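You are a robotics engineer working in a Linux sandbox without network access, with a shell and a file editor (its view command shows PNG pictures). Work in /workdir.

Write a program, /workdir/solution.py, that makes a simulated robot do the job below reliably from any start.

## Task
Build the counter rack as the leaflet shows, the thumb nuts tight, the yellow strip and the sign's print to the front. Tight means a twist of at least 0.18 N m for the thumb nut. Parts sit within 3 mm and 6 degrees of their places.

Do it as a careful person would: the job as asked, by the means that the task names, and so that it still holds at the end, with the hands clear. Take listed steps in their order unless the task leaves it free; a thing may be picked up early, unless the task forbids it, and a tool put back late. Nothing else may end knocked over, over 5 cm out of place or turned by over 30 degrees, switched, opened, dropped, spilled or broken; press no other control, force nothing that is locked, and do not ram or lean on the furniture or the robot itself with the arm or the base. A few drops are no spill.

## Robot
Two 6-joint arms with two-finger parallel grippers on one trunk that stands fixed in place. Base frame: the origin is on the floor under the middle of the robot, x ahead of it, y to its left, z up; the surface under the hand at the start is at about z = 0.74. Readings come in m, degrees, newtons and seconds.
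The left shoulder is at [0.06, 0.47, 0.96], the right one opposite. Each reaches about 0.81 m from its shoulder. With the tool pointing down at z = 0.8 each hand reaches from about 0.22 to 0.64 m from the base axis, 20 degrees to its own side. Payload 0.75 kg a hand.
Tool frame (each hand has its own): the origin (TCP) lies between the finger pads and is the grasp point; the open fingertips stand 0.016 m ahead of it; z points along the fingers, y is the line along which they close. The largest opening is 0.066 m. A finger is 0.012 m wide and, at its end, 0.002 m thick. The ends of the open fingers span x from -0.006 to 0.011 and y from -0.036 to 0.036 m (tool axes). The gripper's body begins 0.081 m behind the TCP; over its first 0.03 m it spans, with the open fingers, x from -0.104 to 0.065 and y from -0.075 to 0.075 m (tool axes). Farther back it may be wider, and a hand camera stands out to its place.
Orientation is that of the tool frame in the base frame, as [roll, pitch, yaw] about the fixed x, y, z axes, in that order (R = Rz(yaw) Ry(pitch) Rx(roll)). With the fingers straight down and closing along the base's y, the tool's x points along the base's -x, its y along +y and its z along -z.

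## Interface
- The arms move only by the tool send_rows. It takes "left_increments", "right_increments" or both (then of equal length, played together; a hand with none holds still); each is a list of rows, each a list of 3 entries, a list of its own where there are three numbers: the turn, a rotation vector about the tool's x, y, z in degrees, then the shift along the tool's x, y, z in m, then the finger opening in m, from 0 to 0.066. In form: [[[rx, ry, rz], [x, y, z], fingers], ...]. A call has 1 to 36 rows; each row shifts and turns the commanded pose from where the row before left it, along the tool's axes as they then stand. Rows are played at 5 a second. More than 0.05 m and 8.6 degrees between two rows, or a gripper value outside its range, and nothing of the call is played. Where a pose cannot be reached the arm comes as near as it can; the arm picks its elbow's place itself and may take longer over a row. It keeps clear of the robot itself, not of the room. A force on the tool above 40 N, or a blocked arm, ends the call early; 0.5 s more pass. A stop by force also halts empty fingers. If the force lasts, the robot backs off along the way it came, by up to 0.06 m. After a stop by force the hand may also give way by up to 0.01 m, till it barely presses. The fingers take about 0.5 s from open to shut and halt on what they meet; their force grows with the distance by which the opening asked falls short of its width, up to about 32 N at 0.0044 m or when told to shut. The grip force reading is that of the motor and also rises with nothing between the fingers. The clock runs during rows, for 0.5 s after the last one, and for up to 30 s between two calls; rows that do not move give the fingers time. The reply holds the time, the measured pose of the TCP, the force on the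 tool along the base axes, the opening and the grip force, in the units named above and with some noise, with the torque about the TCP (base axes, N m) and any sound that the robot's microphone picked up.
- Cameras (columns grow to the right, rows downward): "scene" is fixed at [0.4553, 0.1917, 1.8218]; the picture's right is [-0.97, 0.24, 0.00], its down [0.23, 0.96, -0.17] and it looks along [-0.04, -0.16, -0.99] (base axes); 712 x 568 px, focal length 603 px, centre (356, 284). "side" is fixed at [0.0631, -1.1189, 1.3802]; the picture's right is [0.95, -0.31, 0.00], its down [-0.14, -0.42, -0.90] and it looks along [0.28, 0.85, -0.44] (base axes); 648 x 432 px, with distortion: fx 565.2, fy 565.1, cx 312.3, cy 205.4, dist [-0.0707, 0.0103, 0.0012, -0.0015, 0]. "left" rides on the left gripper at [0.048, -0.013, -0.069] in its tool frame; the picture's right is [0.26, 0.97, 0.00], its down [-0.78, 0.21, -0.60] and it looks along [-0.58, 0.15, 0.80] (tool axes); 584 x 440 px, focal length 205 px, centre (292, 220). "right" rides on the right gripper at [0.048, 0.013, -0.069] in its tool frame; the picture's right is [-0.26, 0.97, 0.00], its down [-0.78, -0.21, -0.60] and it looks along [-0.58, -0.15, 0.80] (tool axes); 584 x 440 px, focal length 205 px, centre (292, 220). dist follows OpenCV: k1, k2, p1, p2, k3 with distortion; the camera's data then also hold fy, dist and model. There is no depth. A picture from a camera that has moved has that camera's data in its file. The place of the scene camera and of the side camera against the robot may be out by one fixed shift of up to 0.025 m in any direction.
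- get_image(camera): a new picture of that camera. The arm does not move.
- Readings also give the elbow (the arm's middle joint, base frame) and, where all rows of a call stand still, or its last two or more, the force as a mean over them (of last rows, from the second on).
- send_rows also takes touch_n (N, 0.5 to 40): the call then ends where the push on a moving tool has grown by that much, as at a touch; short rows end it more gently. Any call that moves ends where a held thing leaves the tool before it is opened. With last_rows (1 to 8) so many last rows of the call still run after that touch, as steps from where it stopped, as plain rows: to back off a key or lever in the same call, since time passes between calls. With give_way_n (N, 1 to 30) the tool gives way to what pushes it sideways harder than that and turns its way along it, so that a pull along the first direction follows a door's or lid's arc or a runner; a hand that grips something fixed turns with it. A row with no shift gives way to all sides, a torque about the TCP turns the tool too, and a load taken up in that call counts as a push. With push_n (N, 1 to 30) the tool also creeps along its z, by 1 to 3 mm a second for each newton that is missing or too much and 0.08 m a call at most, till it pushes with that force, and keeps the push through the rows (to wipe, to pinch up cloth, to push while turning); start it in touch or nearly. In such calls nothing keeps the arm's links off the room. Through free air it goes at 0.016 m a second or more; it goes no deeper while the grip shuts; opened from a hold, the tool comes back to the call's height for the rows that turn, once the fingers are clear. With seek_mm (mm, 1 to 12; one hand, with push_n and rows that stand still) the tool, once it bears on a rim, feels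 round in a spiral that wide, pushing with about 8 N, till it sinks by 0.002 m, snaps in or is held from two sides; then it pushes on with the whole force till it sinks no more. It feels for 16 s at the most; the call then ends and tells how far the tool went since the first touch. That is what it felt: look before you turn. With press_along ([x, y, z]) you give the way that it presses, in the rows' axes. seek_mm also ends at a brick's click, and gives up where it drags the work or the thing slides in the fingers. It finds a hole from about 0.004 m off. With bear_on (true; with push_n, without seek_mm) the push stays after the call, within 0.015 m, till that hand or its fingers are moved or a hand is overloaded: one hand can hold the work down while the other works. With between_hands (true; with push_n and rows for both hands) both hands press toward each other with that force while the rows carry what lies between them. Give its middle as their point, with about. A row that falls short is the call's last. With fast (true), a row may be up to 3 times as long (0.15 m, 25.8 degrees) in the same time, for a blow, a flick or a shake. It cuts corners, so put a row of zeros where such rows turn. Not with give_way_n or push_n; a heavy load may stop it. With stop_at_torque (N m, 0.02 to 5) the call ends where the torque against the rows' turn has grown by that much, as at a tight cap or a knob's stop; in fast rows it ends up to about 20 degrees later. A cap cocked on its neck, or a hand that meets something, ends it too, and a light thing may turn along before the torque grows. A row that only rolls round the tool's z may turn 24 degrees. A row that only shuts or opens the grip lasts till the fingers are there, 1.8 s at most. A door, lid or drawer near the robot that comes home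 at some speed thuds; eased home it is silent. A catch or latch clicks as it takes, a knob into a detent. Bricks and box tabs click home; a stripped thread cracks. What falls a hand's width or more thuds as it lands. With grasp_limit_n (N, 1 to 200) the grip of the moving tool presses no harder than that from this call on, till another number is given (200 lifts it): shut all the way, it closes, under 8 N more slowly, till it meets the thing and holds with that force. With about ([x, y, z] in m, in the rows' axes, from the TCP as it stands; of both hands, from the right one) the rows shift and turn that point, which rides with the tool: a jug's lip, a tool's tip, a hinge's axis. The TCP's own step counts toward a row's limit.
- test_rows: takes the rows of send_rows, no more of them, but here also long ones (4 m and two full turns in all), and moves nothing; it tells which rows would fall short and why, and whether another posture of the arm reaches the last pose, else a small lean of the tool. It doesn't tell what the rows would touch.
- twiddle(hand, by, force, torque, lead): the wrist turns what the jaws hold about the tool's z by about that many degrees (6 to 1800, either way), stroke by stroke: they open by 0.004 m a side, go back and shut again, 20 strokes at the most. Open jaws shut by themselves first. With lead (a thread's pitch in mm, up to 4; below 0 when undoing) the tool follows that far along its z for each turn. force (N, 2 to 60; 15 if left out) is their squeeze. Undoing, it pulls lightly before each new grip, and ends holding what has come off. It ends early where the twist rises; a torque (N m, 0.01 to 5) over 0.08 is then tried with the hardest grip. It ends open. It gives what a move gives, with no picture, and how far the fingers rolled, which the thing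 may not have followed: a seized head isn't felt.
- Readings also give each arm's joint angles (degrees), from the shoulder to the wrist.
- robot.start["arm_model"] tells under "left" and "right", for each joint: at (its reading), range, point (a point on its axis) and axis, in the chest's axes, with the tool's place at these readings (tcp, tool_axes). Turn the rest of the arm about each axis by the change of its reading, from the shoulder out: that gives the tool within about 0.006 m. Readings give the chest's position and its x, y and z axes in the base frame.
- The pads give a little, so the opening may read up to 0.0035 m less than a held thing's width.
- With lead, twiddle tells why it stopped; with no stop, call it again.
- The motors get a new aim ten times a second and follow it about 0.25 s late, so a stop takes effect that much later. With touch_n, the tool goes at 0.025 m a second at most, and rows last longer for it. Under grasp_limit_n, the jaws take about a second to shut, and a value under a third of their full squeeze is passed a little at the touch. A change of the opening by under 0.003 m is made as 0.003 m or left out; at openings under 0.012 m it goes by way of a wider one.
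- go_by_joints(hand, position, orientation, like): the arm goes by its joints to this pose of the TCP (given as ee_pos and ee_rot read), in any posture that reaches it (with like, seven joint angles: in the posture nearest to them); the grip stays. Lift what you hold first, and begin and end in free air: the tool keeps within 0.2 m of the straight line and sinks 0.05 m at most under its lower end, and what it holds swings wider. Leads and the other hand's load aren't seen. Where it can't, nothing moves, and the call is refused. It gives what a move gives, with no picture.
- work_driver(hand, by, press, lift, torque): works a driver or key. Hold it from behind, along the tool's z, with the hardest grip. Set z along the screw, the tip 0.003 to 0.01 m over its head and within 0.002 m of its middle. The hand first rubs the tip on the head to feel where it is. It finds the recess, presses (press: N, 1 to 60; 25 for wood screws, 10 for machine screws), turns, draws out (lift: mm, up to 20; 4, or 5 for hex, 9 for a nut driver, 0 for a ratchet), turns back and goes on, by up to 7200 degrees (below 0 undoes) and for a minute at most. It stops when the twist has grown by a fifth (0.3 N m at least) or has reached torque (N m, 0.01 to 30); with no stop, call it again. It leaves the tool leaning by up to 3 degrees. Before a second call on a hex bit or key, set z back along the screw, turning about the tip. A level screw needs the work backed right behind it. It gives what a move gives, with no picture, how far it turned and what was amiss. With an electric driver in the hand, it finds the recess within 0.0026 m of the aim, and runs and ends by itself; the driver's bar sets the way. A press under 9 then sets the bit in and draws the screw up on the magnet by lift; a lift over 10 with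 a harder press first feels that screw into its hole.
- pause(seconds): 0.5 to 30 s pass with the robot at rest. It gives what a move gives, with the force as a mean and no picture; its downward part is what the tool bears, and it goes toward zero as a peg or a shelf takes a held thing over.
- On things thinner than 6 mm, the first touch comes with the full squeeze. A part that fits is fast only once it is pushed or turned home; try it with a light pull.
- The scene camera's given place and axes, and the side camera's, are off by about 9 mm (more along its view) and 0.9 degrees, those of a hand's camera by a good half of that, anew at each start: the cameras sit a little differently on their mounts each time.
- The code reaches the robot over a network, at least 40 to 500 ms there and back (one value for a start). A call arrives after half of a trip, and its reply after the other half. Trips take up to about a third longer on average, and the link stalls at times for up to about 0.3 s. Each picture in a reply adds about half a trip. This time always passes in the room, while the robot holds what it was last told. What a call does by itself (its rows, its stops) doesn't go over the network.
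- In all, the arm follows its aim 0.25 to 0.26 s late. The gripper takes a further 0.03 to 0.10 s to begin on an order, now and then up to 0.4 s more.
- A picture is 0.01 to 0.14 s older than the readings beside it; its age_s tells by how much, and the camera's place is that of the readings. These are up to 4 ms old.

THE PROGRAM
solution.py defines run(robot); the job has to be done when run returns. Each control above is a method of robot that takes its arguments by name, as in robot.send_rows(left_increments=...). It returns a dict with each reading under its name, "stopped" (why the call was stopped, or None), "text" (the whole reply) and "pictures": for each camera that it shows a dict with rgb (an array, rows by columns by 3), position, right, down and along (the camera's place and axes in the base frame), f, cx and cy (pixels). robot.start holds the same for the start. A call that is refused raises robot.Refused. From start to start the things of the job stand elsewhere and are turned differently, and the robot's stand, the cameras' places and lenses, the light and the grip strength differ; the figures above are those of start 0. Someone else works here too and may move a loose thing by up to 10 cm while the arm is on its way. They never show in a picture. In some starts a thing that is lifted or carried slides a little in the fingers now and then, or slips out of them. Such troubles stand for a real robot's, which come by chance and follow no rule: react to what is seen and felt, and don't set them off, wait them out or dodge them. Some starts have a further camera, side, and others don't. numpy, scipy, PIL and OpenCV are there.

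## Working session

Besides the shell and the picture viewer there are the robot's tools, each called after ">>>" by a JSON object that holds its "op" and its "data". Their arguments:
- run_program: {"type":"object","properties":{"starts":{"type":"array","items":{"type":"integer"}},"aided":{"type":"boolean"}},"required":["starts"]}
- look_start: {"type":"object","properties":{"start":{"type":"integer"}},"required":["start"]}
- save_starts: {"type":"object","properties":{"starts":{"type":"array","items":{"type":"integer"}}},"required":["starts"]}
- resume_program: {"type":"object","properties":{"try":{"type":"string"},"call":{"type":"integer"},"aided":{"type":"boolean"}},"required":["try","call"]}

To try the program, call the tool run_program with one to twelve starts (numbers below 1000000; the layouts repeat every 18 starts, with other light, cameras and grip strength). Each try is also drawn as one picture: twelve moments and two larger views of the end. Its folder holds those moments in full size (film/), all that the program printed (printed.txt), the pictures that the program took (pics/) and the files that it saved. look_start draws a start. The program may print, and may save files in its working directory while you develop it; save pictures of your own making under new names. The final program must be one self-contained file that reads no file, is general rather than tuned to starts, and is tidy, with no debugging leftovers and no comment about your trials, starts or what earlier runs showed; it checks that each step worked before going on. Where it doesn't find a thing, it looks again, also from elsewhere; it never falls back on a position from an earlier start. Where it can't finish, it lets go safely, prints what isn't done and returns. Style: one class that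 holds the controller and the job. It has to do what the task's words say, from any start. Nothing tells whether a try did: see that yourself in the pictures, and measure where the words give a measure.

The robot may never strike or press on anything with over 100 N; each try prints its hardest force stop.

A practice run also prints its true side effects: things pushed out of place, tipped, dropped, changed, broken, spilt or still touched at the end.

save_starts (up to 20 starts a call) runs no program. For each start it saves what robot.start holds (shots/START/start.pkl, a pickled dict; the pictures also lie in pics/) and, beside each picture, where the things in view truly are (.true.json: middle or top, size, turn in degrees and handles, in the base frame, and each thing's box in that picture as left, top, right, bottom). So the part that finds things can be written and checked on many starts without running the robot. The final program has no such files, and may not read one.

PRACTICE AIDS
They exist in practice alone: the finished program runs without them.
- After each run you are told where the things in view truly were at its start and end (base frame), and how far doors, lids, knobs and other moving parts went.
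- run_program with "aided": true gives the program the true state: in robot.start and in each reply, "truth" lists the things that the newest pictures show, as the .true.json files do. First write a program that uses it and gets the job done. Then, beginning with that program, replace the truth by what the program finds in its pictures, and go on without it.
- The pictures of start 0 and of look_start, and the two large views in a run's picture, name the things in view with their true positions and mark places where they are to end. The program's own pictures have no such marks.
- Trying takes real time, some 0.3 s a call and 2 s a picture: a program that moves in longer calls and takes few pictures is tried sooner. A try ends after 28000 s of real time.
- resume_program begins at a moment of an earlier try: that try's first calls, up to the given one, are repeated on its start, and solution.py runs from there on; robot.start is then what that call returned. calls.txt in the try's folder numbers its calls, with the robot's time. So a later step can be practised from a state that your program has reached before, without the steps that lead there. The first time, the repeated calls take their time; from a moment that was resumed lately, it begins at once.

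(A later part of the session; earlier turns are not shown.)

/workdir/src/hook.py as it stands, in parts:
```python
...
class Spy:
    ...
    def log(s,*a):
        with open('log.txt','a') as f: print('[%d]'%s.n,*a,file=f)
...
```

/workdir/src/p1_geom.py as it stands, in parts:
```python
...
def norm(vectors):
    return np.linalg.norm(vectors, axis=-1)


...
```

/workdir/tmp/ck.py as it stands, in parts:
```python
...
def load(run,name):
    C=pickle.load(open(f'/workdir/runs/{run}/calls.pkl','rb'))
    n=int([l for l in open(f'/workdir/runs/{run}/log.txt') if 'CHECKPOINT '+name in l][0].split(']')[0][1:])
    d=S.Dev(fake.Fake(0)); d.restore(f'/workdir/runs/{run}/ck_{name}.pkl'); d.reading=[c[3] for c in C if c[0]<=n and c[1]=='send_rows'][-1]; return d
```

```bash
cd /workdir; cat tmp/tr.py; cd tmp; python3 tr.py 037_start55 left pan 425 470 | cut -c1-220; ls ../runs/037_start55/v4[4-9]* ../runs/037_start55/film
```

```text
# tr.py RUN hand name a b : readings and the truth of one kind of thing
import sys,pickle,numpy as np
run,hand,name,a,b=sys.argv[1:6]; C=pickle.load(open(f'/workdir/runs/{run}/calls.pkl','rb'))
for n,call,kw,r in C:
    if int(a)<=n<=int(b):
        T=[(t['centre'],t['yaw'],t['tilt']) for t in r.get('truth') or [] if name in t['name']]
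        if call=='get_image': print(n,'img',kw['camera'],T)
        elif hand+'_increments' in kw: print(n,len(kw[hand+'_increments']),r[hand+'_ee_pos'],r[hand+'_ee_rot'],'F',r[hand+'_wrist_force'],r[hand+'_opening'],r[hand+'_gripper_force'],(r.get('stopped') or '')[28:60],r.get('heard') or '')
425 4 [0.4682, 0.1029, 0.9137] [-178.3, 0.0, -70.3] F [14.1, -12.5, 18.7] 0.0263 27.0  
426 26 [0.4675, 0.1033, 0.9127] [-179.0, -1.1, -9.7] F [7.7, -5.7, 16.8] 0.0263 26.8  
427 17 [0.4671, 0.1028, 0.9114] [-178.6, 0.1, -70.5] F [4.4, -2.9, 0.0] 0.0423 0.1  
428 12 [0.4683, 0.1015, 0.9145] [-178.3, -0.2, -70.1] F [1.1, -2.1, 3.9] 0.0423 0.0  
429 4 [0.4683, 0.1025, 0.9137] [-178.4, 0.1, -70.2] F [-8.4, 7.5, 9.3] 0.0263 26.4  
430 26 [0.4666, 0.1022, 0.9136] [179.9, 1.5, -155.9] F [4.3, -3.7, 2.2] 0.0263 26.8 : the torque grew by the amount  
431 8 [0.4663, 0.1019, 0.9131] [-178.6, 0.1, -69.9] F [3.6, -3.6, 0.9] 0.0423 0.1  
432 12 [0.4682, 0.1027, 0.9097] [-178.7, 0.5, -69.5] F [2.1, -2.6, 3.4] 0.0423 0.1  
433 12 [0.4692, 0.1, 0.9165] [-178.2, -0.2, -69.7] F [2.8, -4.2, 4.0] 0.0423 0.0  
434 4 [0.4692, 0.1001, 0.9157] [-178.2, -0.2, -69.9] F [3.7, -3.8, 13.9] 0.0262 27.6  
435 3 [0.469, 0.1005, 0.9157] [-178.4, -0.1, -77.0] F [14.1, -13.5, 19.7] 0.0262 27.3  
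436 3 [0.4691, 0.1008, 0.9157] [-178.4, 0.2, -84.5] F [8.4, -7.0, 17.7] 0.0262 26.8  
437 3 [0.4689, 0.1008, 0.9156] [-178.4, 0.3, -89.3] F [12.7, -12.6, 19.5] 0.0262 27.3  
438 3 [0.4684, 0.1003, 0.9156] [-178.5, 0.4, -94.7] F [4.2, -3.7, 16.4] 0.0261 27.0  
439 3 [0.4675, 0.0991, 0.9152] [-178.4, 0.5, -102.1] F [7.4, -8.5, 16.4] 0.0259 26.7  
440 3 [0.4664, 0.098, 0.9155] [-178.8, 0.7, -108.2] F [-5.3, 2.5, 10.3] 0.0252 26.7  
441 3 [0.4651, 0.0967, 0.9153] [-179.0, 0.6, -116.1] F [2.9, -6.5, 15.4] 0.0242 27.0  
442 3 [0.4638, 0.0958, 0.9151] [-179.1, 0.5, -124.6] F [-3.3, -0.9, 15.4] 0.0227 26.7  
443 3 [0.4628, 0.0951, 0.915] [-179.3, 0.7, -132.9] F [6.5, -11.6, 19.4] 0.0208 27.0  
444 3 [0.4601, 0.0935, 0.9123] [-179.9, 0.7, -141.3] F [5.6, -4.5, 2.6] 0.0 20.5 : the held thing left the tool;  
445 3 [0.46, 0.0935, 0.9123] [-179.9, 0.7, -141.3] F [1.8, -2.6, 2.0] 0.0 21.5  
446 2 [0.4599, 0.0934, 0.9123] [-179.9, 0.6, -141.3] F [1.3, -1.4, -0.7] 0.02 0.1  
447 7 [0.459, 0.0958, 0.9593] [179.9, 0.5, -140.8] F [-9.4, 8.3, -6.1] 0.02 0.1  
450 18 [0.3019, 0.6048, 1.0512] [178.2, -0.1, -178.0] F [8.1, 4.6, 5.4] 0.02 0.1  
451 img scene [([0.421, 0.017, 0.898], -96.0, 4)]
452 19 [0.4704, 0.1075, 0.9662] [178.2, 0.1, 122.4] F [-16.9, 16.4, -6.3] 0.042 0.1  
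453 img left [([0.421, 0.017, 0.898], -96.0, 4)]
454 6 [0.4781, 0.1079, 0.9272] [178.2, 0.1, 121.9] F [-1.7, 0.9, 2.8] 0.042 0.1  
455 12 [0.4783, 0.1052, 0.9291] [178.3, 0.3, 121.9] F [-1.9, 0.0, 3.2] 0.042 0.1  
456 5 [0.4789, 0.1063, 0.9174] [178.3, 0.3, 121.9] F [2.7, -3.2, 4.0] 0.042 0.0  
457 12 [0.479, 0.1068, 0.9169] [-178.2, 0.1, -69.1] F [1.6, -1.4, -1.0] 0.042 0.2  
458 4 [0.4779, 0.1056, 0.9163] [-178.3, 0.0, -69.2] F [12.7, -12.1, 21.2] 0.0264 27.5  
459 26 [0.4775, 0.1059, 0.9158] [-178.3, 0.3, -71.5] F [0.9, -0.8, 0.7] 0.0263 26.4 : the torque grew by the amount  
460 5 [0.4781, 0.105, 0.9156] [-178.3, -0.2, -67.9] F [6.0, -6.4, 1.1] 0.0422 0.1  
461 4 [0.4773, 0.1046, 0.915] [-178.4, -0.1, -67.7] F [9.8, -10.3, 22.0] 0.0262 27.5  
462 3 [0.477, 0.1047, 0.9145] [-178.7, 0.0, -73.9] F [8.1, -8.8, 20.4] 0.0263 27.3  
463 3 [0.4767, 0.105, 0.9139] [-178.7, 0.2, -79.2] F [6.2, -6.0, 17.4] 0.0264 27.4  
464 3 [0.4766, 0.1051, 0.9133] [-178.7, 0.5, -84.2] F [-2.1, 0.0, 15.6] 0.0264 26.9  
465 3 [0.4759, 0.1059, 0.9124] [-179.1, 0.8, -91.9] F [2.7, -3.6, 17.3] 0.0264 26.7  
466 3 [0.4762, 0.1062, 0.912] [-179.1, 1.0, -96.8] F [0.4, -1.4, 15.1] 0.0263 26.8  
467 3 [0.4762, 0.1061, 0.9122] [-179.1, 0.9, -95.4] F [4.8, -5.4, 3.1] 0.0263 26.7  
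468 2 [0.4763, 0.1064, 0.9121] [-179.0, 1.0, -95.3] F [6.2, -6.0, 2.4] 0.0423 0.2  
469 7 [0.4729, 0.1099, 0.9592] [-179.2, 1.3, -94.7] F [0.9, -0.4, -5.9] 0.0423 0.0  
../runs/037_start55/v453_nut.jpg
../runs/037_start55/v471_nut.jpg
../runs/037_start55/v476_nut.jpg
../runs/037_start55/v480_nut.jpg

../runs/037_start55/film:
00_0s.png
01_63s.png
02_173s.png
03_265s.png
04_520s.png
05_793s.png
06_1049s.png
07_1250s.png
08_1657s.png
09_2018s.png
10_2493s.png
11_2576s.png
```

View /workdir/runs/037_start55/film.png

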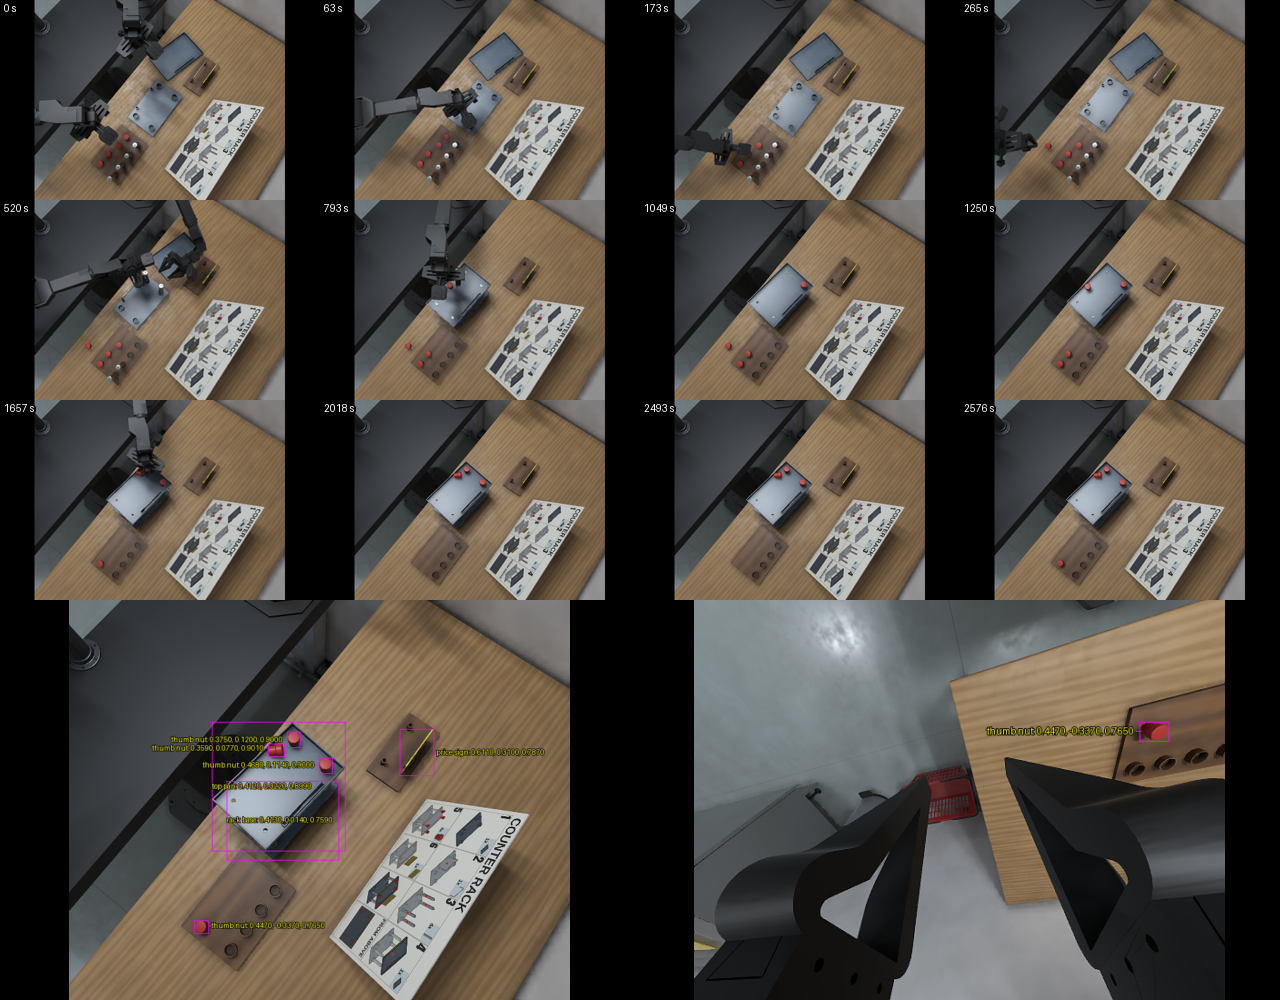

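```bash
cd /workdir; grep -n "TIGHT\|BEARING\|STROKE\b" src/p[0-4]*.py | head; cat > tmp/t90.py <<'E'
import glob,pickle,re,numpy as np,sys
for r in sorted(glob.glob('/workdir/runs/03[567]_start*')):
    L=open(r+'/log.txt').read().split('\n'); C={c[0]:c for c in pickle.load(open(r+'/calls.pkl','rb'))}; S=[]; last=-9; free=[]
    for l in L:
        m=re.match(r'\[(\d+)\]\s+twist (\S+)',l)
        if m:
            n=int(m.group(1))
            if n>last+1: S.append([])
            S[-1].append((n,float(m.group(2)))); last=n
    for s in S:
        h='left' if 'left_increments' in C[s[0][0]][2] else 'right'
        o=[C[n][3][h+'_opening']*1e3 for n,_ in s]; p=np.array([C[n][3][h+'_ee_pos'] for n,_ in s])
        if len(s)>6 and max(t for _,t in s)>0.2: print(r[-11:],h[0],'%.0fN'%C[s[0][0]][3][h+'_gripper_force'],' '.join('%2d'%(t*100) for _,t in s),'| open %.1f..%.1f'%(o[0],min(o)),'moved %.1f'%(np.linalg.norm((p[-1]-p[0])[:2])*1e3))
E
python3 tmp/t90.py; grep -h "regrip z" runs/03[567]*/log.txt | awk '{print $NF}' | python3 -c "
import sys,numpy as np
x=np.array([float(l) for l in sys.stdin]); x=x[(x>-0.06)&(x<0.2)]; print(len(x),x.mean(),x.std(),np.percentile(x,[1,10,50,90,99]))"
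```

```text
src/p0_head.py:34:BEARING = 8.0
src/p3_parts.py:106:PITCH, STROKE, TIGHT = 0.001, 300 * DEG, 0.29
035_start46 l 27N  9 13 19 16 32 34 47 | open 25.2..24.8 moved 1.3
035_start46 r 27N  6  5 13 16 28 40 44 | open 26.2..26.2 moved 1.5
035_start62 l 32N 14 14 11 20 25 28 31 42 44 | open 26.0..25.8 moved 3.6
035_start62 r 34N 10 15 16 22 23 40 46 | open 26.2..26.2 moved 1.1
035_start63 r 32N 13 10 15 23 27 39 39 | open 25.4..25.4 moved 0.4
035_start67 r 33N  8 10 15 17 17 15 20 22 33 41 | open 26.2..26.2 moved 0.9
035_start67 r 34N 10 18 23 25 28 38 39 | open 26.2..26.2 moved 0.9
035_start69 r 31N 16 24 23 34 30 33 36 43 | open 26.1..26.1 moved 1.4
036_start44 r 33N 17 25 25 30 28 36 37 45 | open 26.1..26.1 moved 2.4
036_start47 r 24N 14 21 30 33 36 25 32 35 37 33 | open 26.4..26.3 moved 1.1
036_start55 l 27N 23 26 30 33 36 28 28 23 23 19 26 35 35 34 | open 26.3..11.2 moved 16.3
036_start55 r 27N 15 12 13 18 13 22 23 28 27 26 32 28 35 | open 26.3..26.3 moved 0.8
036_start55 r 27N 13 14 15 27 30 34 35 37 46 | open 26.3..26.3 moved 1.9
036_start56 r 34N 17 20 19 27 32 37 44 | open 26.2..26.2 moved 1.0
036_start60 r 33N  8  6 15 21 26 35 48 | open 26.1..26.1 moved 0.3
036_start61 l 32N 13 10 16 30 33 37 39 | open 26.3..26.3 moved 1.8
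036_start61 r 32N 10  4  8  8  9  7 11  8 15 16 21 31 35 47 | open 26.3..26.3 moved 1.3
036_start71 r 33N 19 16 18 27 30 32 31 32 38 40 | open 26.2..26.2 moved 1.2
037_start29 r 33N  9  9 14 21 24 26 31 30 28 40 | open 26.4..26.4 moved 2.8
037_start55 l 27N 20 30 37 28 34 21 19 15  6 | open 26.2..20.8 moved 8.2
037_start55 l 27N 15 16 18 18 26 24 18 26 26 28 35 33 35 | open 26.3..26.2 moved 3.7
037_start66 l 33N 15  8 20 18 24 34 40 | open 26.1..26.1 moved 0.7
037_start72 r 33N 17 15 14 17 27 28 36 37 50 | open 26.3..26.3 moved 1.2
037_start73 r 33N  3  5  2  9 11 18 20 27 41 40 | open 25.8..25.5 moved 3.7
037_start74 r 32N 12 19 23 24 23 30 32 35 40 | open 25.9..25.9 moved 2.7
037_start74 r 32N 19 22 24 28 28 33 37 36 28 35 | open 26.3..26.3 moved 1.5
037_start76 r 25N 24 36 32 35 34 32 32 27 42 43 | open 26.3..26.3 moved 1.8
037_start76 r 25N 10 13 23 21 28 35 43 | open 26.3..26.3 moved 0.7
037_start77 l 33N  6  9 17 16 23 26 32 43 | open 26.2..26.2 moved 1.7
037_start79 r 33N 12 16 13 21 21 24 28 34 39 42 | open 26.2..26.2 moved 0.9
037_start79 r 33N 10  6  7 11 20 32 36 46 | open 26.2..26.2 moved 0.9
982 0.03685336048879837 0.031011082768765574 [-0.04  0.    0.04  0.08  0.11]
```

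```bash
cd /workdir; for s in 73 78; do echo == $s; grep "DIP\|FAULT\|=====.*nut\|stud \[\|STOP.*left the" runs/037_start$s/log.txt | sed 's/(array(//; s/, .tilt., / t/; s/, .yaw., [-0-9]*,//' | cut -c1-170 | awk '/stud \[/{s=$0; sub(/.*stud /,"",s); next} {print $0, s; s=""}' ; done
```

```text
== 73
[25] ===== sorting the nuts t 72.1 cpu 15 
[265] ===== nut 1 t 571.5 cpu 122 
[300] DIP calls 3 depth 43.1 top [456.3 110.8 893.5] rest [ 2.1 -0.9 -2.1] F [5.7, -4.8, 13.3] [-98.,  54., 169.]) t2 [0.893, 0.925]) [-1.2 -0.1  0. ]
[308] DIP calls 4 depth 43.1 top [451.6 106.8 891.4] rest [ 1.6 -1.9 -4. ] F [9.2, -10.0, 16.3] [-93.,  48., 165.]) t1 [0.89, 0.921]) [ 0.  -1.4  0. ]
[353] ===== nut 2 t 806.2 cpu 132 
[388] DIP calls 2 depth 31.5 top [360.3 105.8 893.1] rest [ 2.8 -2.6 -0.7] F [6.3, -7.3, 18.1] [-91., -40., 169.]) t2 [0.893, 0.925]) [-1.3 -0.2  0. ]
[396] DIP calls 4 depth 31.5 top [356.3 107.2 892.3] rest [ 0.8  0.4 -3.5] F [1.7, -3.2, 11.5] [-93.2, -46.6, 165. ]) t1 [0.89, 0.921]) [ 0.2 -1.3  0. ]
[444] ===== nut 3 t 1044.0 cpu 142 
[463] DIP calls 5 depth 34.3 top [445.8 -78.5 894. ] rest [ 1.7  0.1 -1.2] F [12.5, 12.6, 12.8] [ 91.8,  42.4, 169. ]) t1 [0.894, 0.925]) [-0.6  0.8  0. ]
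[469] DIP calls 2 depth 34.3 top [450.7 -83.7 892.8] rest [ 1.7  0.9 -0.1] F [10.2, 11.8, 15.0] [ 95.8,  46.3, 169. ]) t0 [0.894, 0.925]) [-0.8 -1.4  0. ]
[479] DIP calls 6 depth 34.3 top [450.8 -82.7 892.8] rest [ 1.7  0.2 -0.2] F [11.1, 11.6, 16.3] [ 95.8,  47.3, 169. ]) t0 [0.894, 0.925]) [-0.9 -0.4  0. ]
[488] DIP calls 5 depth 34.3 top [451.6 -83.3 892.8] rest [ 2.4 -0.   0.1] F [10.5, 8.9, 17.5] [ 95.9,  48.3, 170. ]) t1 [0.894, 0.925]) [-1.6 -0.9  0. ]
[494] DIP calls 2 depth 34.3 top [449.8 -82.9 892.8] rest [ 1.7  1.3 -0.1] F [11.3, 12.3, 15.5] [ 94.8,  45.4, 169. ]) t0 [0.894, 0.925]) [-1.5 -0.8  0. ]
[502] DIP calls 4 depth 34.3 top [451.3 -82.7 892.8] rest [1.8 0.6 0.1] F [11.8, 12.3, 15.4] [ 94.8,  47.4, 169. ]) t0 [0.894, 0.925]) [-1.6 -1.8  0. ]
[512] DIP calls 6 depth 34.3 top [450.8 -84.3 892.8] rest [1.4 0.5 0.1] F [11.8, 12.8, 10.9] [ 96.8,  46.3, 170. ]) t1 [0.894, 0.925]) [-0.9 -1.2  0. ]
[520] DIP calls 4 depth 34.3 top [450.7 -82.  892.8] rest [1.4 0.3 0.1] F [10.5, 10.4, 16.3] [ 94.8,  46.4, 170. ]) t1 [0.894, 0.925]) [-0.9 -0.9  0. ]
[530] DIP calls 6 depth 34.3 top [451.9 -84.1 892.8] rest [2.  1.6 0. ] F [11.2, 10.6, 17.0] [ 95.9,  48.3, 170. ]) t0 [0.894, 0.925]) [-0.9 -1.2  0. ]
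[538] DIP calls 4 depth 34.3 top [451.9 -82.6 892.8] rest [1.9 1.3 0.2] F [11.0, 10.7, 16.1] [ 94.8,  47.4, 170. ]) t1 [0.894, 0.925]) [-0.4 -0.8  0. ]
[548] DIP calls 6 depth 34.3 top [452.4 -82.3 892.8] rest [2.  1.  0.3] F [5.6, 7.5, 15.5] [ 94.8,  47.4, 170. ]) t1 [0.894, 0.925]) [-0.1 -0.3  0. ]
[566] DIP calls 9 depth 34.1 top [460.  -76.8 894.8] rest [-0.6 -0.2 -1.1] F [14.9, 13.2, 9.6] [ 90.9,  53.4, 170. ]) t1 [0.894, 0.926]) [2.4 2.  0. ]
[574] DIP calls 4 depth 34.1 top [454.8 -80.2 893.6] rest [-0.8  0.1 -4.6] F [9.6, 11.6, 14.7] [ 93.9,  48.4, 165. ]) t1 [0.89, 0.921]) [2.7 1.6 0. ]
[627] ===== nut 4 t 1461.0 cpu 155 
[647] DIP calls 8 depth 33.1 top [348.8 -84.4 891.9] rest [1.8 1.1 1.4] F [5.0, 5.9, 15.4] [ 95., -53., 169.]) t1 [0.894, 0.925]) [-1.6  1.4  0. ]
[654] DIP calls 3 depth 33.1 top [355.2 -81.6 893.2] rest [ 0.6 -0.2 -3.7] F [-0.1, 1.1, 10.6] [ 93., -48., 165.]) t1 [0.89, 0.921]) [-0.2  1.   0. ]
== 78
[25] ===== sorting the nuts t 76.8 cpu 21 
[282] ===== nut 1 t 615.9 cpu 141 
[317] DIP calls 4 depth 30.9 top [394.1 160.3 894.3] rest [ 1.3 -0.6 -1.5] F [5.1, -4.7, 15.0] [-99.,  51., 169.]) t1 [0.894, 0.925]) [-0.9  0.8  0. ]
[325] DIP calls 4 depth 30.9 top [389.2 156.7 892.8] rest [ 0.3 -0.2 -4.1] F [3.3, -3.0, 11.9] [-94.2,  48.7, 165. ]) t0 [0.89, 0.921]) [-0.4 -0.3  0. ]
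[366] ===== nut 2 t 835.2 cpu 151 
[403] DIP calls 5 depth 31.2 top [299.2 155.1 893.9] rest [ 1.9 -0.4 -1.3] F [0.3, -1.5, 15.8] [-96., -41., 169.]) t1 [0.894, 0.925]) [0.6 1.2 0. ]
[410] DIP calls 3 depth 31.2 top [294.7 156.2 892.6] rest [ 1.5 -1.6 -0.1] F [3.1, -3.0, 17.4] [-96.8, -45.3, 169. ]) t1 [0.894, 0.925]) [1.6 1.5 0. ]
[418] DIP calls 4 depth 31.2 top [294.5 155.4 892.6] rest [ 1.8 -2.2 -0.2] F [2.1, -3.2, 16.5] [-94.8, -45.4, 169. ]) t1 [0.894, 0.925]) [2.1 0.8 0. ]
[427] DIP calls 5 depth 31.2 top [295.7 155.7 892.6] rest [ 1.8 -1.1  0.1] F [2.3, -3.0, 20.3] [-97.8, -45.3, 169. ]) t1 [0.894, 0.925]) [1.8 1.  0. ]
[434] DIP calls 3 depth 31.2 top [292.6 156.5 892.6] rest [ 1.4 -1.8  0.1] F [1.5, -2.9, 17.4] [-97.9, -48.3, 170. ]) t1 [0.894, 0.925]) [1.6 1.7 0. ]
[442] DIP calls 4 depth 31.2 top [295.8 157.7 892.6] rest [ 2.  -2.6  0.1] F [3.1, -5.0, 16.4] [-97.8, -43.3, 170. ]) t1 [0.894, 0.925]) [2.9 2.1 0. ]
[451] DIP calls 5 depth 31.2 top [294.2 154.9 892.6] rest [ 1.7 -2.1 -0. ] F [2.6, -3.7, 17.3] [-95.8, -46.3, 169. ]) t1 [0.893, 0.925]) [2.4 1.4 0. ]
[460] DIP calls 5 depth 31.2 top [293.4 157.4 892.6] rest [ 1.4 -2.3  0.1] F [2.4, -4.8, 17.3] [-97.8, -47.3, 170. ]) t1 [0.894, 0.925]) [1.6 2.  0. ]
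[466] DIP calls 2 depth 31.2 top [294.6 155.1 892.6] rest [ 1.5 -3.2 -0.2] F [3.2, -5.7, 16.6] [-94.8, -45.4, 169. ]) t1 [0.894, 0.925]) [1.7 1.8 0. ]
[472] DIP calls 2 depth 31.2 top [294.7 155.4 892.6] rest [ 1.  -1.4  0.2] F [-0.5, -0.4, 14.0] [-96.8, -46.3, 170. ]) t1 [0.894, 0.925]) [2.1 1.4 0. ]
[478] DIP calls 2 depth 31.2 top [294.3 155.6 892.6] rest [ 1.5 -2.6 -0.1] F [1.4, -2.3, 15.3] [-95.8, -45.3, 169. ]) t1 [0.894, 0.925]) [1.8 1.4 0. ]
[490] DIP calls 3 depth 31.4 top [300.7 154.7 894.4] rest [ 1.3 -1.8 -1.9] F [3.2, -4.1, 15.8] [-95.7, -39.3, 169. ]) t1 [0.894, 0.925]) [2.2 2.  0. ]
[497] DIP calls 3 depth 31.4 top [295.9 156.3 892.5] rest [ 0.8 -1.  -0. ] F [0.8, -1.5, 13.9] [-97.8, -44.3, 170. ]) t1 [0.894, 0.925]) [3. 2. 0.]
[505] DIP calls 4 depth 31.4 top [294.6 155.4 892.5] rest [ 1.7 -2.3 -0.1] F [1.7, -3.8, 19.5] [-95.8, -46.3, 169. ]) t1 [0.893, 0.925]) [2.  1.4 0. ]
[515] DIP calls 6 depth 31.4 top [295.6 156.2 892.5] rest [ 0.5 -1.3  0.1] F [-1.9, 0.3, 14.6] [-96.8, -44.3, 169. ]) t1 [0.894, 0.925]) [2. 2. 0.]
[523] DIP calls 4 depth 31.4 top [293.3 156.1 892.5] rest [ 1.8 -1.9  0.1] F [1.0, -1.7, 16.1] [-96.8, -47.3, 170. ]) t1 [0.894, 0.925]) [1.5 2.1 0. ]
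[531] DIP calls 4 depth 31.4 top [295.4 157.6 892.5] rest [ 1.4 -2.9  0. ] F [3.0, -4.6, 16.9] [-97.8, -44.3, 169. ]) t1 [0.894, 0.925]) [2.2 2.2 0. ]
[538] DIP calls 3 depth 31.4 top [294.  155.  892.5] rest [ 0.7 -1.7 -0.2] F [-2.3, 1.6, 14.9] [-95.8, -47.3, 169. ]) t1 [0.894, 0.925]) [2.  1.8 0. ]
[544] DIP calls 2 depth 31.4 top [294.1 157.1 892.5] rest [ 1.3 -2.   0.1] F [2.2, -5.4, 17.2] [-97.8, -47.3, 170. ]) t1 [0.894, 0.925]) [2.  2.1 0. ]
[550] DIP calls 2 depth 31.4 top [295.2 155.6 892.5] rest [ 0.8 -1.6  0. ] F [3.2, -3.2, 17.4] [-96.8, -46.3, 169. ]) t1 [0.894, 0.925]) [2.  2.4 0. ]
[558] DIP calls 4 depth 31.4 top [294.9 155.7 892.5] rest [ 0.9 -1.2  0.2] F [-0.1, -2.2, 18.3] [-97.7, -45.6, 170. ]) t1 [0.894, 0.925]) [2.  1.6 0. ]
[566] DIP calls 4 depth 31.4 top [294.2 155.9 892.5] rest [ 2.5 -2.3  0.1] F [-1.9, 1.1, 14.9] [-97.6, -43.6, 169. ]) t1 [0.893, 0.925]) [1.8 1.8 0. ]
[582] DIP calls 7 depth 31.4 top [300.3 154.6 894.2] rest [ 0.5 -2.5 -1.8] F [3.0, -4.0, 15.2] [-94.7, -41.4, 169. ]) t1 [0.894, 0.925]) [1.6 2.2 0. ]
[591] DIP calls 5 depth 31.4 top [294.8 155.1 892.4] rest [ 1.6 -2.1  0. ] F [2.5, -3.5, 18.9] [-96.7, -45.7, 169. ]) t1 [0.894, 0.925]) [2.1 0.8 0. ]
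[600] DIP calls 5 depth 31.4 top [294.9 156.2 892.4] rest [ 1.2 -3.   0.3] F [0.8, -3.1, 17.5] [-96.7, -45.7, 169. ]) t1 [0.893, 0.925]) [2. 2. 0.]
[608] DIP calls 4 depth 31.4 top [295.7 155.5 892.4] rest [ 1.7 -2.5  0. ] F [3.0, -3.7, 18.4] [-96.6, -44.7, 169. ]) t1 [0.894, 0.925]) [1.5 1.5 0. ]
[616] DIP calls 4 depth 31.4 top [294.3 155.7 892.4] rest [ 1.3 -3.  -0. ] F [0.4, -0.5, 14.7] [-95.7, -46.7, 169. ]) t1 [0.894, 0.925]) [2.3 1.7 0. ]
[625] DIP calls 5 depth 31.4 top [295.3 155.9 892.4] rest [ 1.4 -2.5  0.3] F [1.8, -4.0, 18.4] [-96.6, -44.7, 169. ]) t2 [0.893, 0.925]) [1.8 1.  0. ]
[633] DIP calls 4 depth 31.4 top [294.6 152.8 892.4] rest [-0.1  0.  -3.7] F [1.0, -1.3, 9.0] [-94.8, -45.4, 165. ]) t1 [0.89, 0.921]) [2.3 0.  0. ]
[679] ===== nut 3 t 1470.5 cpu 186 
[698] DIP calls 4 depth 34.3 top [396.3 -29.9 893.9] rest [ 0.7  2.4 -0.3] F [8.7, 11.7, 15.4] [ 89. ,  54.5, 170. ]) t1 [0.894, 0.925]) [0. 1. 0.]
[708] DIP calls 6 depth 34.3 top [391.7 -32.  893.5] rest [-0.4  0.7 -4.2] F [6.1, 7.8, 11.9] [ 92.9,  48.4, 165. ]) t0 [0.89, 0.921]) [0.8 1.7 0. ]
[754] ===== nut 4 t 1680.0 cpu 189 
[771] DIP calls 6 depth 31.7 top [288.8 -36.7 892.9] rest [ 1.2  0.9 -0.6] F [4.4, 6.4, 14.1] [ 96.1, -52.7, 169. ]) t0 [0.894, 0.925]) [-0.3  1.2  0. ]
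[782] DIP calls 7 depth 31.7 top [294.7 -33.4 892.2] rest [ 0.9  0.3 -3.9] F [1.0, 1.9, 10.1] [ 94.2, -46.7, 165. ]) t1 [0.89, 0.921]) [0.5 1.4 0. ]
```

```bash
cd /workdir/tmp; python3 tr.py 037_start78 left nut 404 434 | cut -c1-110; echo; python3 tr.py 037_start73 right nut 464 494 | cut -c1-110; grep -n "SEARCH" ../src/p*.py
```

```text
404 5 [0.2941, 0.165, 0.9345] [-176.3, -0.7, 77.5] F [0.2, -1.4, -6.7] 0.0263 33.1  
405 6 [0.2868, 0.1639, 0.986] [-176.2, -1.1, 77.5] F [1.7, -0.3, -6.3] 0.0263 33.1  
406 img left [([0.567, -0.38, 0.755], -72.0, 0), ([0.377, 0.158, 0.899], -151.0, 0), ([0.282, 0.154, 0.971], 1
407 9 [0.288, 0.169, 0.9297] [-176.2, -1.4, 77.3] F [-0.2, -1.4, 3.9] 0.0263 32.7  
408 10 [0.2869, 0.1684, 0.9302] [-176.1, -1.1, 77.6] F [-0.2, -1.1, 4.2] 0.0263 33.1  
409 6 [0.2883, 0.1666, 0.9246] [-176.6, -0.7, 77.6] F [3.1, -3.0, 17.4] 0.0263 32.9  
410 img left [([0.567, -0.38, 0.755], -72.0, 0), ([0.377, 0.157, 0.899], -150.0, 0), ([0.283, 0.157, 0.909], 1
411 5 [0.2891, 0.1646, 0.9351] [-176.5, -0.3, 77.9] F [-0.2, -0.3, -6.0] 0.0263 33.2  
412 6 [0.2862, 0.1637, 0.985] [-176.4, -0.8, 77.3] F [0.9, -1.1, -6.2] 0.0263 33.2  
413 img left [([0.567, -0.38, 0.755], -72.0, 0), ([0.376, 0.158, 0.899], -151.0, 0), ([0.281, 0.153, 0.97], 13
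414 9 [0.2877, 0.1664, 0.9302] [-176.3, -1.4, 77.3] F [0.2, -0.9, 3.4] 0.0263 33.1  
415 10 [0.2855, 0.1667, 0.9294] [-175.9, -1.2, 77.5] F [0.9, -0.6, 3.8] 0.0263 32.8  
416 10 [0.2868, 0.167, 0.929] [-176.1, -1.1, 77.4] F [0.0, -1.2, 4.1] 0.0263 32.7  
417 6 [0.2884, 0.1653, 0.9245] [-176.7, -0.7, 77.3] F [2.1, -3.2, 16.5] 0.0263 33.4  
418 img left [([0.567, -0.38, 0.755], -72.0, 0), ([0.377, 0.158, 0.899], -150.0, 0), ([0.283, 0.155, 0.909], 1
419 5 [0.2896, 0.1644, 0.9346] [-176.6, -0.7, 77.3] F [0.8, -0.9, -7.4] 0.0263 32.8  
420 6 [0.2868, 0.1634, 0.9851] [-176.5, -1.2, 77.3] F [0.3, -0.5, -6.3] 0.0263 32.6  
421 img left [([0.567, -0.38, 0.755], -72.0, 0), ([0.377, 0.158, 0.899], -151.0, 0), ([0.282, 0.153, 0.97], 13
422 9 [0.2881, 0.1684, 0.9303] [-176.3, -1.5, 77.3] F [0.8, -1.7, 4.1] 0.0263 32.7  
423 10 [0.2875, 0.1664, 0.93] [-176.3, -1.1, 77.2] F [0.2, -1.1, 4.4] 0.0263 33.4  
424 10 [0.2888, 0.1673, 0.9292] [-176.2, -1.6, 77.5] F [0.1, -0.5, 4.2] 0.0263 32.9  
425 10 [0.2881, 0.1676, 0.9295] [-176.2, -1.2, 77.4] F [0.0, -1.3, 5.7] 0.0263 32.4  
426 6 [0.2895, 0.1667, 0.9247] [-176.8, -0.5, 77.4] F [2.3, -3.0, 20.3] 0.0263 33.2  
427 img left [([0.567, -0.38, 0.755], -72.0, 0), ([0.377, 0.158, 0.899], -150.0, 0), ([0.284, 0.157, 0.909], 1
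428 5 [0.2905, 0.1649, 0.9344] [-176.7, -0.2, 77.4] F [0.7, -0.4, -6.7] 0.0263 32.7  
429 6 [0.2868, 0.1638, 0.9849] [-176.5, -1.3, 77.1] F [0.6, -0.8, -6.6] 0.0263 33.1  
430 img left [([0.567, -0.38, 0.755], -72.0, 0), ([0.376, 0.158, 0.899], -151.0, 0), ([0.282, 0.153, 0.97], 13
431 9 [0.2849, 0.1676, 0.9293] [-176.3, -1.6, 77.0] F [0.7, -1.0, 4.6] 0.0263 32.5  
432 10 [0.2846, 0.1687, 0.9301] [-176.3, -1.3, 77.2] F [0.6, -0.8, 4.1] 0.0263 32.5  
433 6 [0.286, 0.1668, 0.9247] [-176.9, -0.7, 77.3] F [1.5, -2.9, 17.4] 0.0263 32.9  
434 img left [([0.567, -0.38, 0.755], -72.0, 0), ([0.377, 0.157, 0.899], -150.0, 0), ([0.281, 0.157, 0.91], 13

464 5 [0.4514, -0.0739, 0.9378] [-179.0, -0.2, -119.0] F [-16.1, -16.2, -5.4] 0.0262 32.8  
465 6 [0.4435, -0.0727, 0.9884] [-179.0, -0.1, -118.9] F [-15.8, -17.2, -7.7] 0.0262 32.7  
466 img right [([0.36, 0.109, 0.899], -58.0, 0), ([0.454, 0.109, 0.899], -23.0, 0), ([0.448, -0.283, 0.765], 9
467 9 [0.4538, -0.0788, 0.9314] [-178.6, -0.1, -119.2] F [4.8, 5.4, 3.6] 0.0262 32.3  
468 6 [0.4551, -0.078, 0.9265] [-178.4, 0.6, -119.2] F [10.2, 11.8, 15.0] 0.0262 33.0  
469 img right [([0.36, 0.109, 0.899], -58.0, 0), ([0.454, 0.109, 0.899], -23.0, 0), ([0.448, -0.283, 0.765], 9
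470 5 [0.455, -0.0784, 0.9419] [-178.4, 0.7, -119.3] F [0.4, -0.3, -5.3] 0.0262 32.8  
471 6 [0.4429, -0.0725, 0.9882] [-178.7, 0.2, -119.3] F [-15.5, -17.7, -6.4] 0.0262 33.0  
472 img right [([0.36, 0.109, 0.899], -58.0, 0), ([0.454, 0.109, 0.899], -23.0, 0), ([0.448, -0.283, 0.765], 9
473 9 [0.4544, -0.077, 0.9347] [-178.7, 0.1, -119.0] F [3.1, 3.5, 4.8] 0.0262 32.7  
474 10 [0.4547, -0.0777, 0.9318] [-178.7, 0.0, -119.1] F [2.2, 2.5, 3.9] 0.0262 33.3  
475 10 [0.4538, -0.0786, 0.9329] [-179.1, -0.3, -119.1] F [0.4, 1.0, 3.4] 0.0262 32.7  
476 10 [0.4525, -0.0785, 0.9303] [-178.6, -0.3, -119.0] F [3.0, 3.5, 4.9] 0.0262 32.5  
477 10 [0.4536, -0.0779, 0.9312] [-178.8, 0.0, -119.0] F [-1.1, -1.0, 2.1] 0.0262 32.6  
478 6 [0.4553, -0.0778, 0.9264] [-178.6, 0.6, -119.0] F [11.1, 11.6, 16.3] 0.0262 33.4  
479 img right [([0.36, 0.109, 0.899], -58.0, 0), ([0.454, 0.109, 0.899], -23.0, 0), ([0.448, -0.283, 0.765], 9
480 5 [0.456, -0.0774, 0.9446] [-178.6, 1.1, -119.2] F [-5.1, -4.2, -6.4] 0.0262 33.5  
481 6 [0.4435, -0.0715, 0.9855] [-179.0, 0.2, -119.1] F [-15.6, -17.3, -7.0] 0.0262 33.3  
482 img right [([0.36, 0.109, 0.899], -58.0, 0), ([0.454, 0.109, 0.899], -23.0, 0), ([0.448, -0.283, 0.765], 9
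483 9 [0.4546, -0.0776, 0.9345] [-178.9, 0.4, -119.2] F [4.0, 4.3, 3.9] 0.0262 33.5  
484 12 [0.4544, -0.0795, 0.9313] [-178.8, 0.0, -119.3] F [3.7, 3.7, 3.6] 0.0262 33.0  
485 12 [0.455, -0.0778, 0.9317] [-178.8, 0.3, -119.0] F [1.5, 1.2, 3.1] 0.0262 32.9  
486 12 [0.4542, -0.0786, 0.9313] [-178.8, -0.1, -119.1] F [0.8, 1.6, 3.6] 0.0262 33.3  
487 6 [0.4569, -0.0786, 0.9267] [-178.6, 0.5, -119.2] F [10.5, 8.9, 17.5] 0.0262 33.4  
488 img right [([0.36, 0.109, 0.899], -58.0, 0), ([0.454, 0.11, 0.899], -23.0, 0), ([0.448, -0.283, 0.765], 90
489 5 [0.4579, -0.0789, 0.9395] [-178.4, 0.6, -119.2] F [-9.3, -10.0, -5.5] 0.0262 33.2  
490 6 [0.4448, -0.0723, 0.9856] [-178.8, -0.1, -119.2] F [-14.7, -16.1, -6.2] 0.0262 33.0  
491 img right [([0.36, 0.109, 0.899], -58.0, 0), ([0.454, 0.11, 0.899], -23.0, 0), ([0.448, -0.283, 0.765], 90
492 9 [0.4525, -0.0779, 0.931] [-179.0, -0.1, -118.7] F [2.9, 3.4, -1.9] 0.0262 33.4  
493 6 [0.4541, -0.077, 0.9266] [-178.6, 1.0, -118.7] F [11.3, 12.3, 15.5] 0.0262 33.5  
494 img right [([0.36, 0.109, 0.899], -58.0, 0), ([0.454, 0.11, 0.899], -23.0, 0), ([0.448, -0.283, 0.765], 90
../src/p4_styles.py:22:SEARCH = [(0, 0)] * 2 + [(1.8 * MM * np.cos(k * DEG), 1.8 * MM * np.sin(k * DEG)) for k in (0, 180, 60, 240, 120, 300)]
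../src/p4_styles.py:23:SLOT_SEARCH = [(0, y * MM) for y in (0, 1.5, -1.5, 3, -3, 4.5, -4.5)]
../src/p7_hands.py:238:        for aside in SLOT_SEARCH if part is self.sign else SEARCH:
../src/p8_job.py:313:        arm, depth, height, asides = self.arms[hand], np.inf, None, cycle(0.65 * np.array(SEARCH))
```

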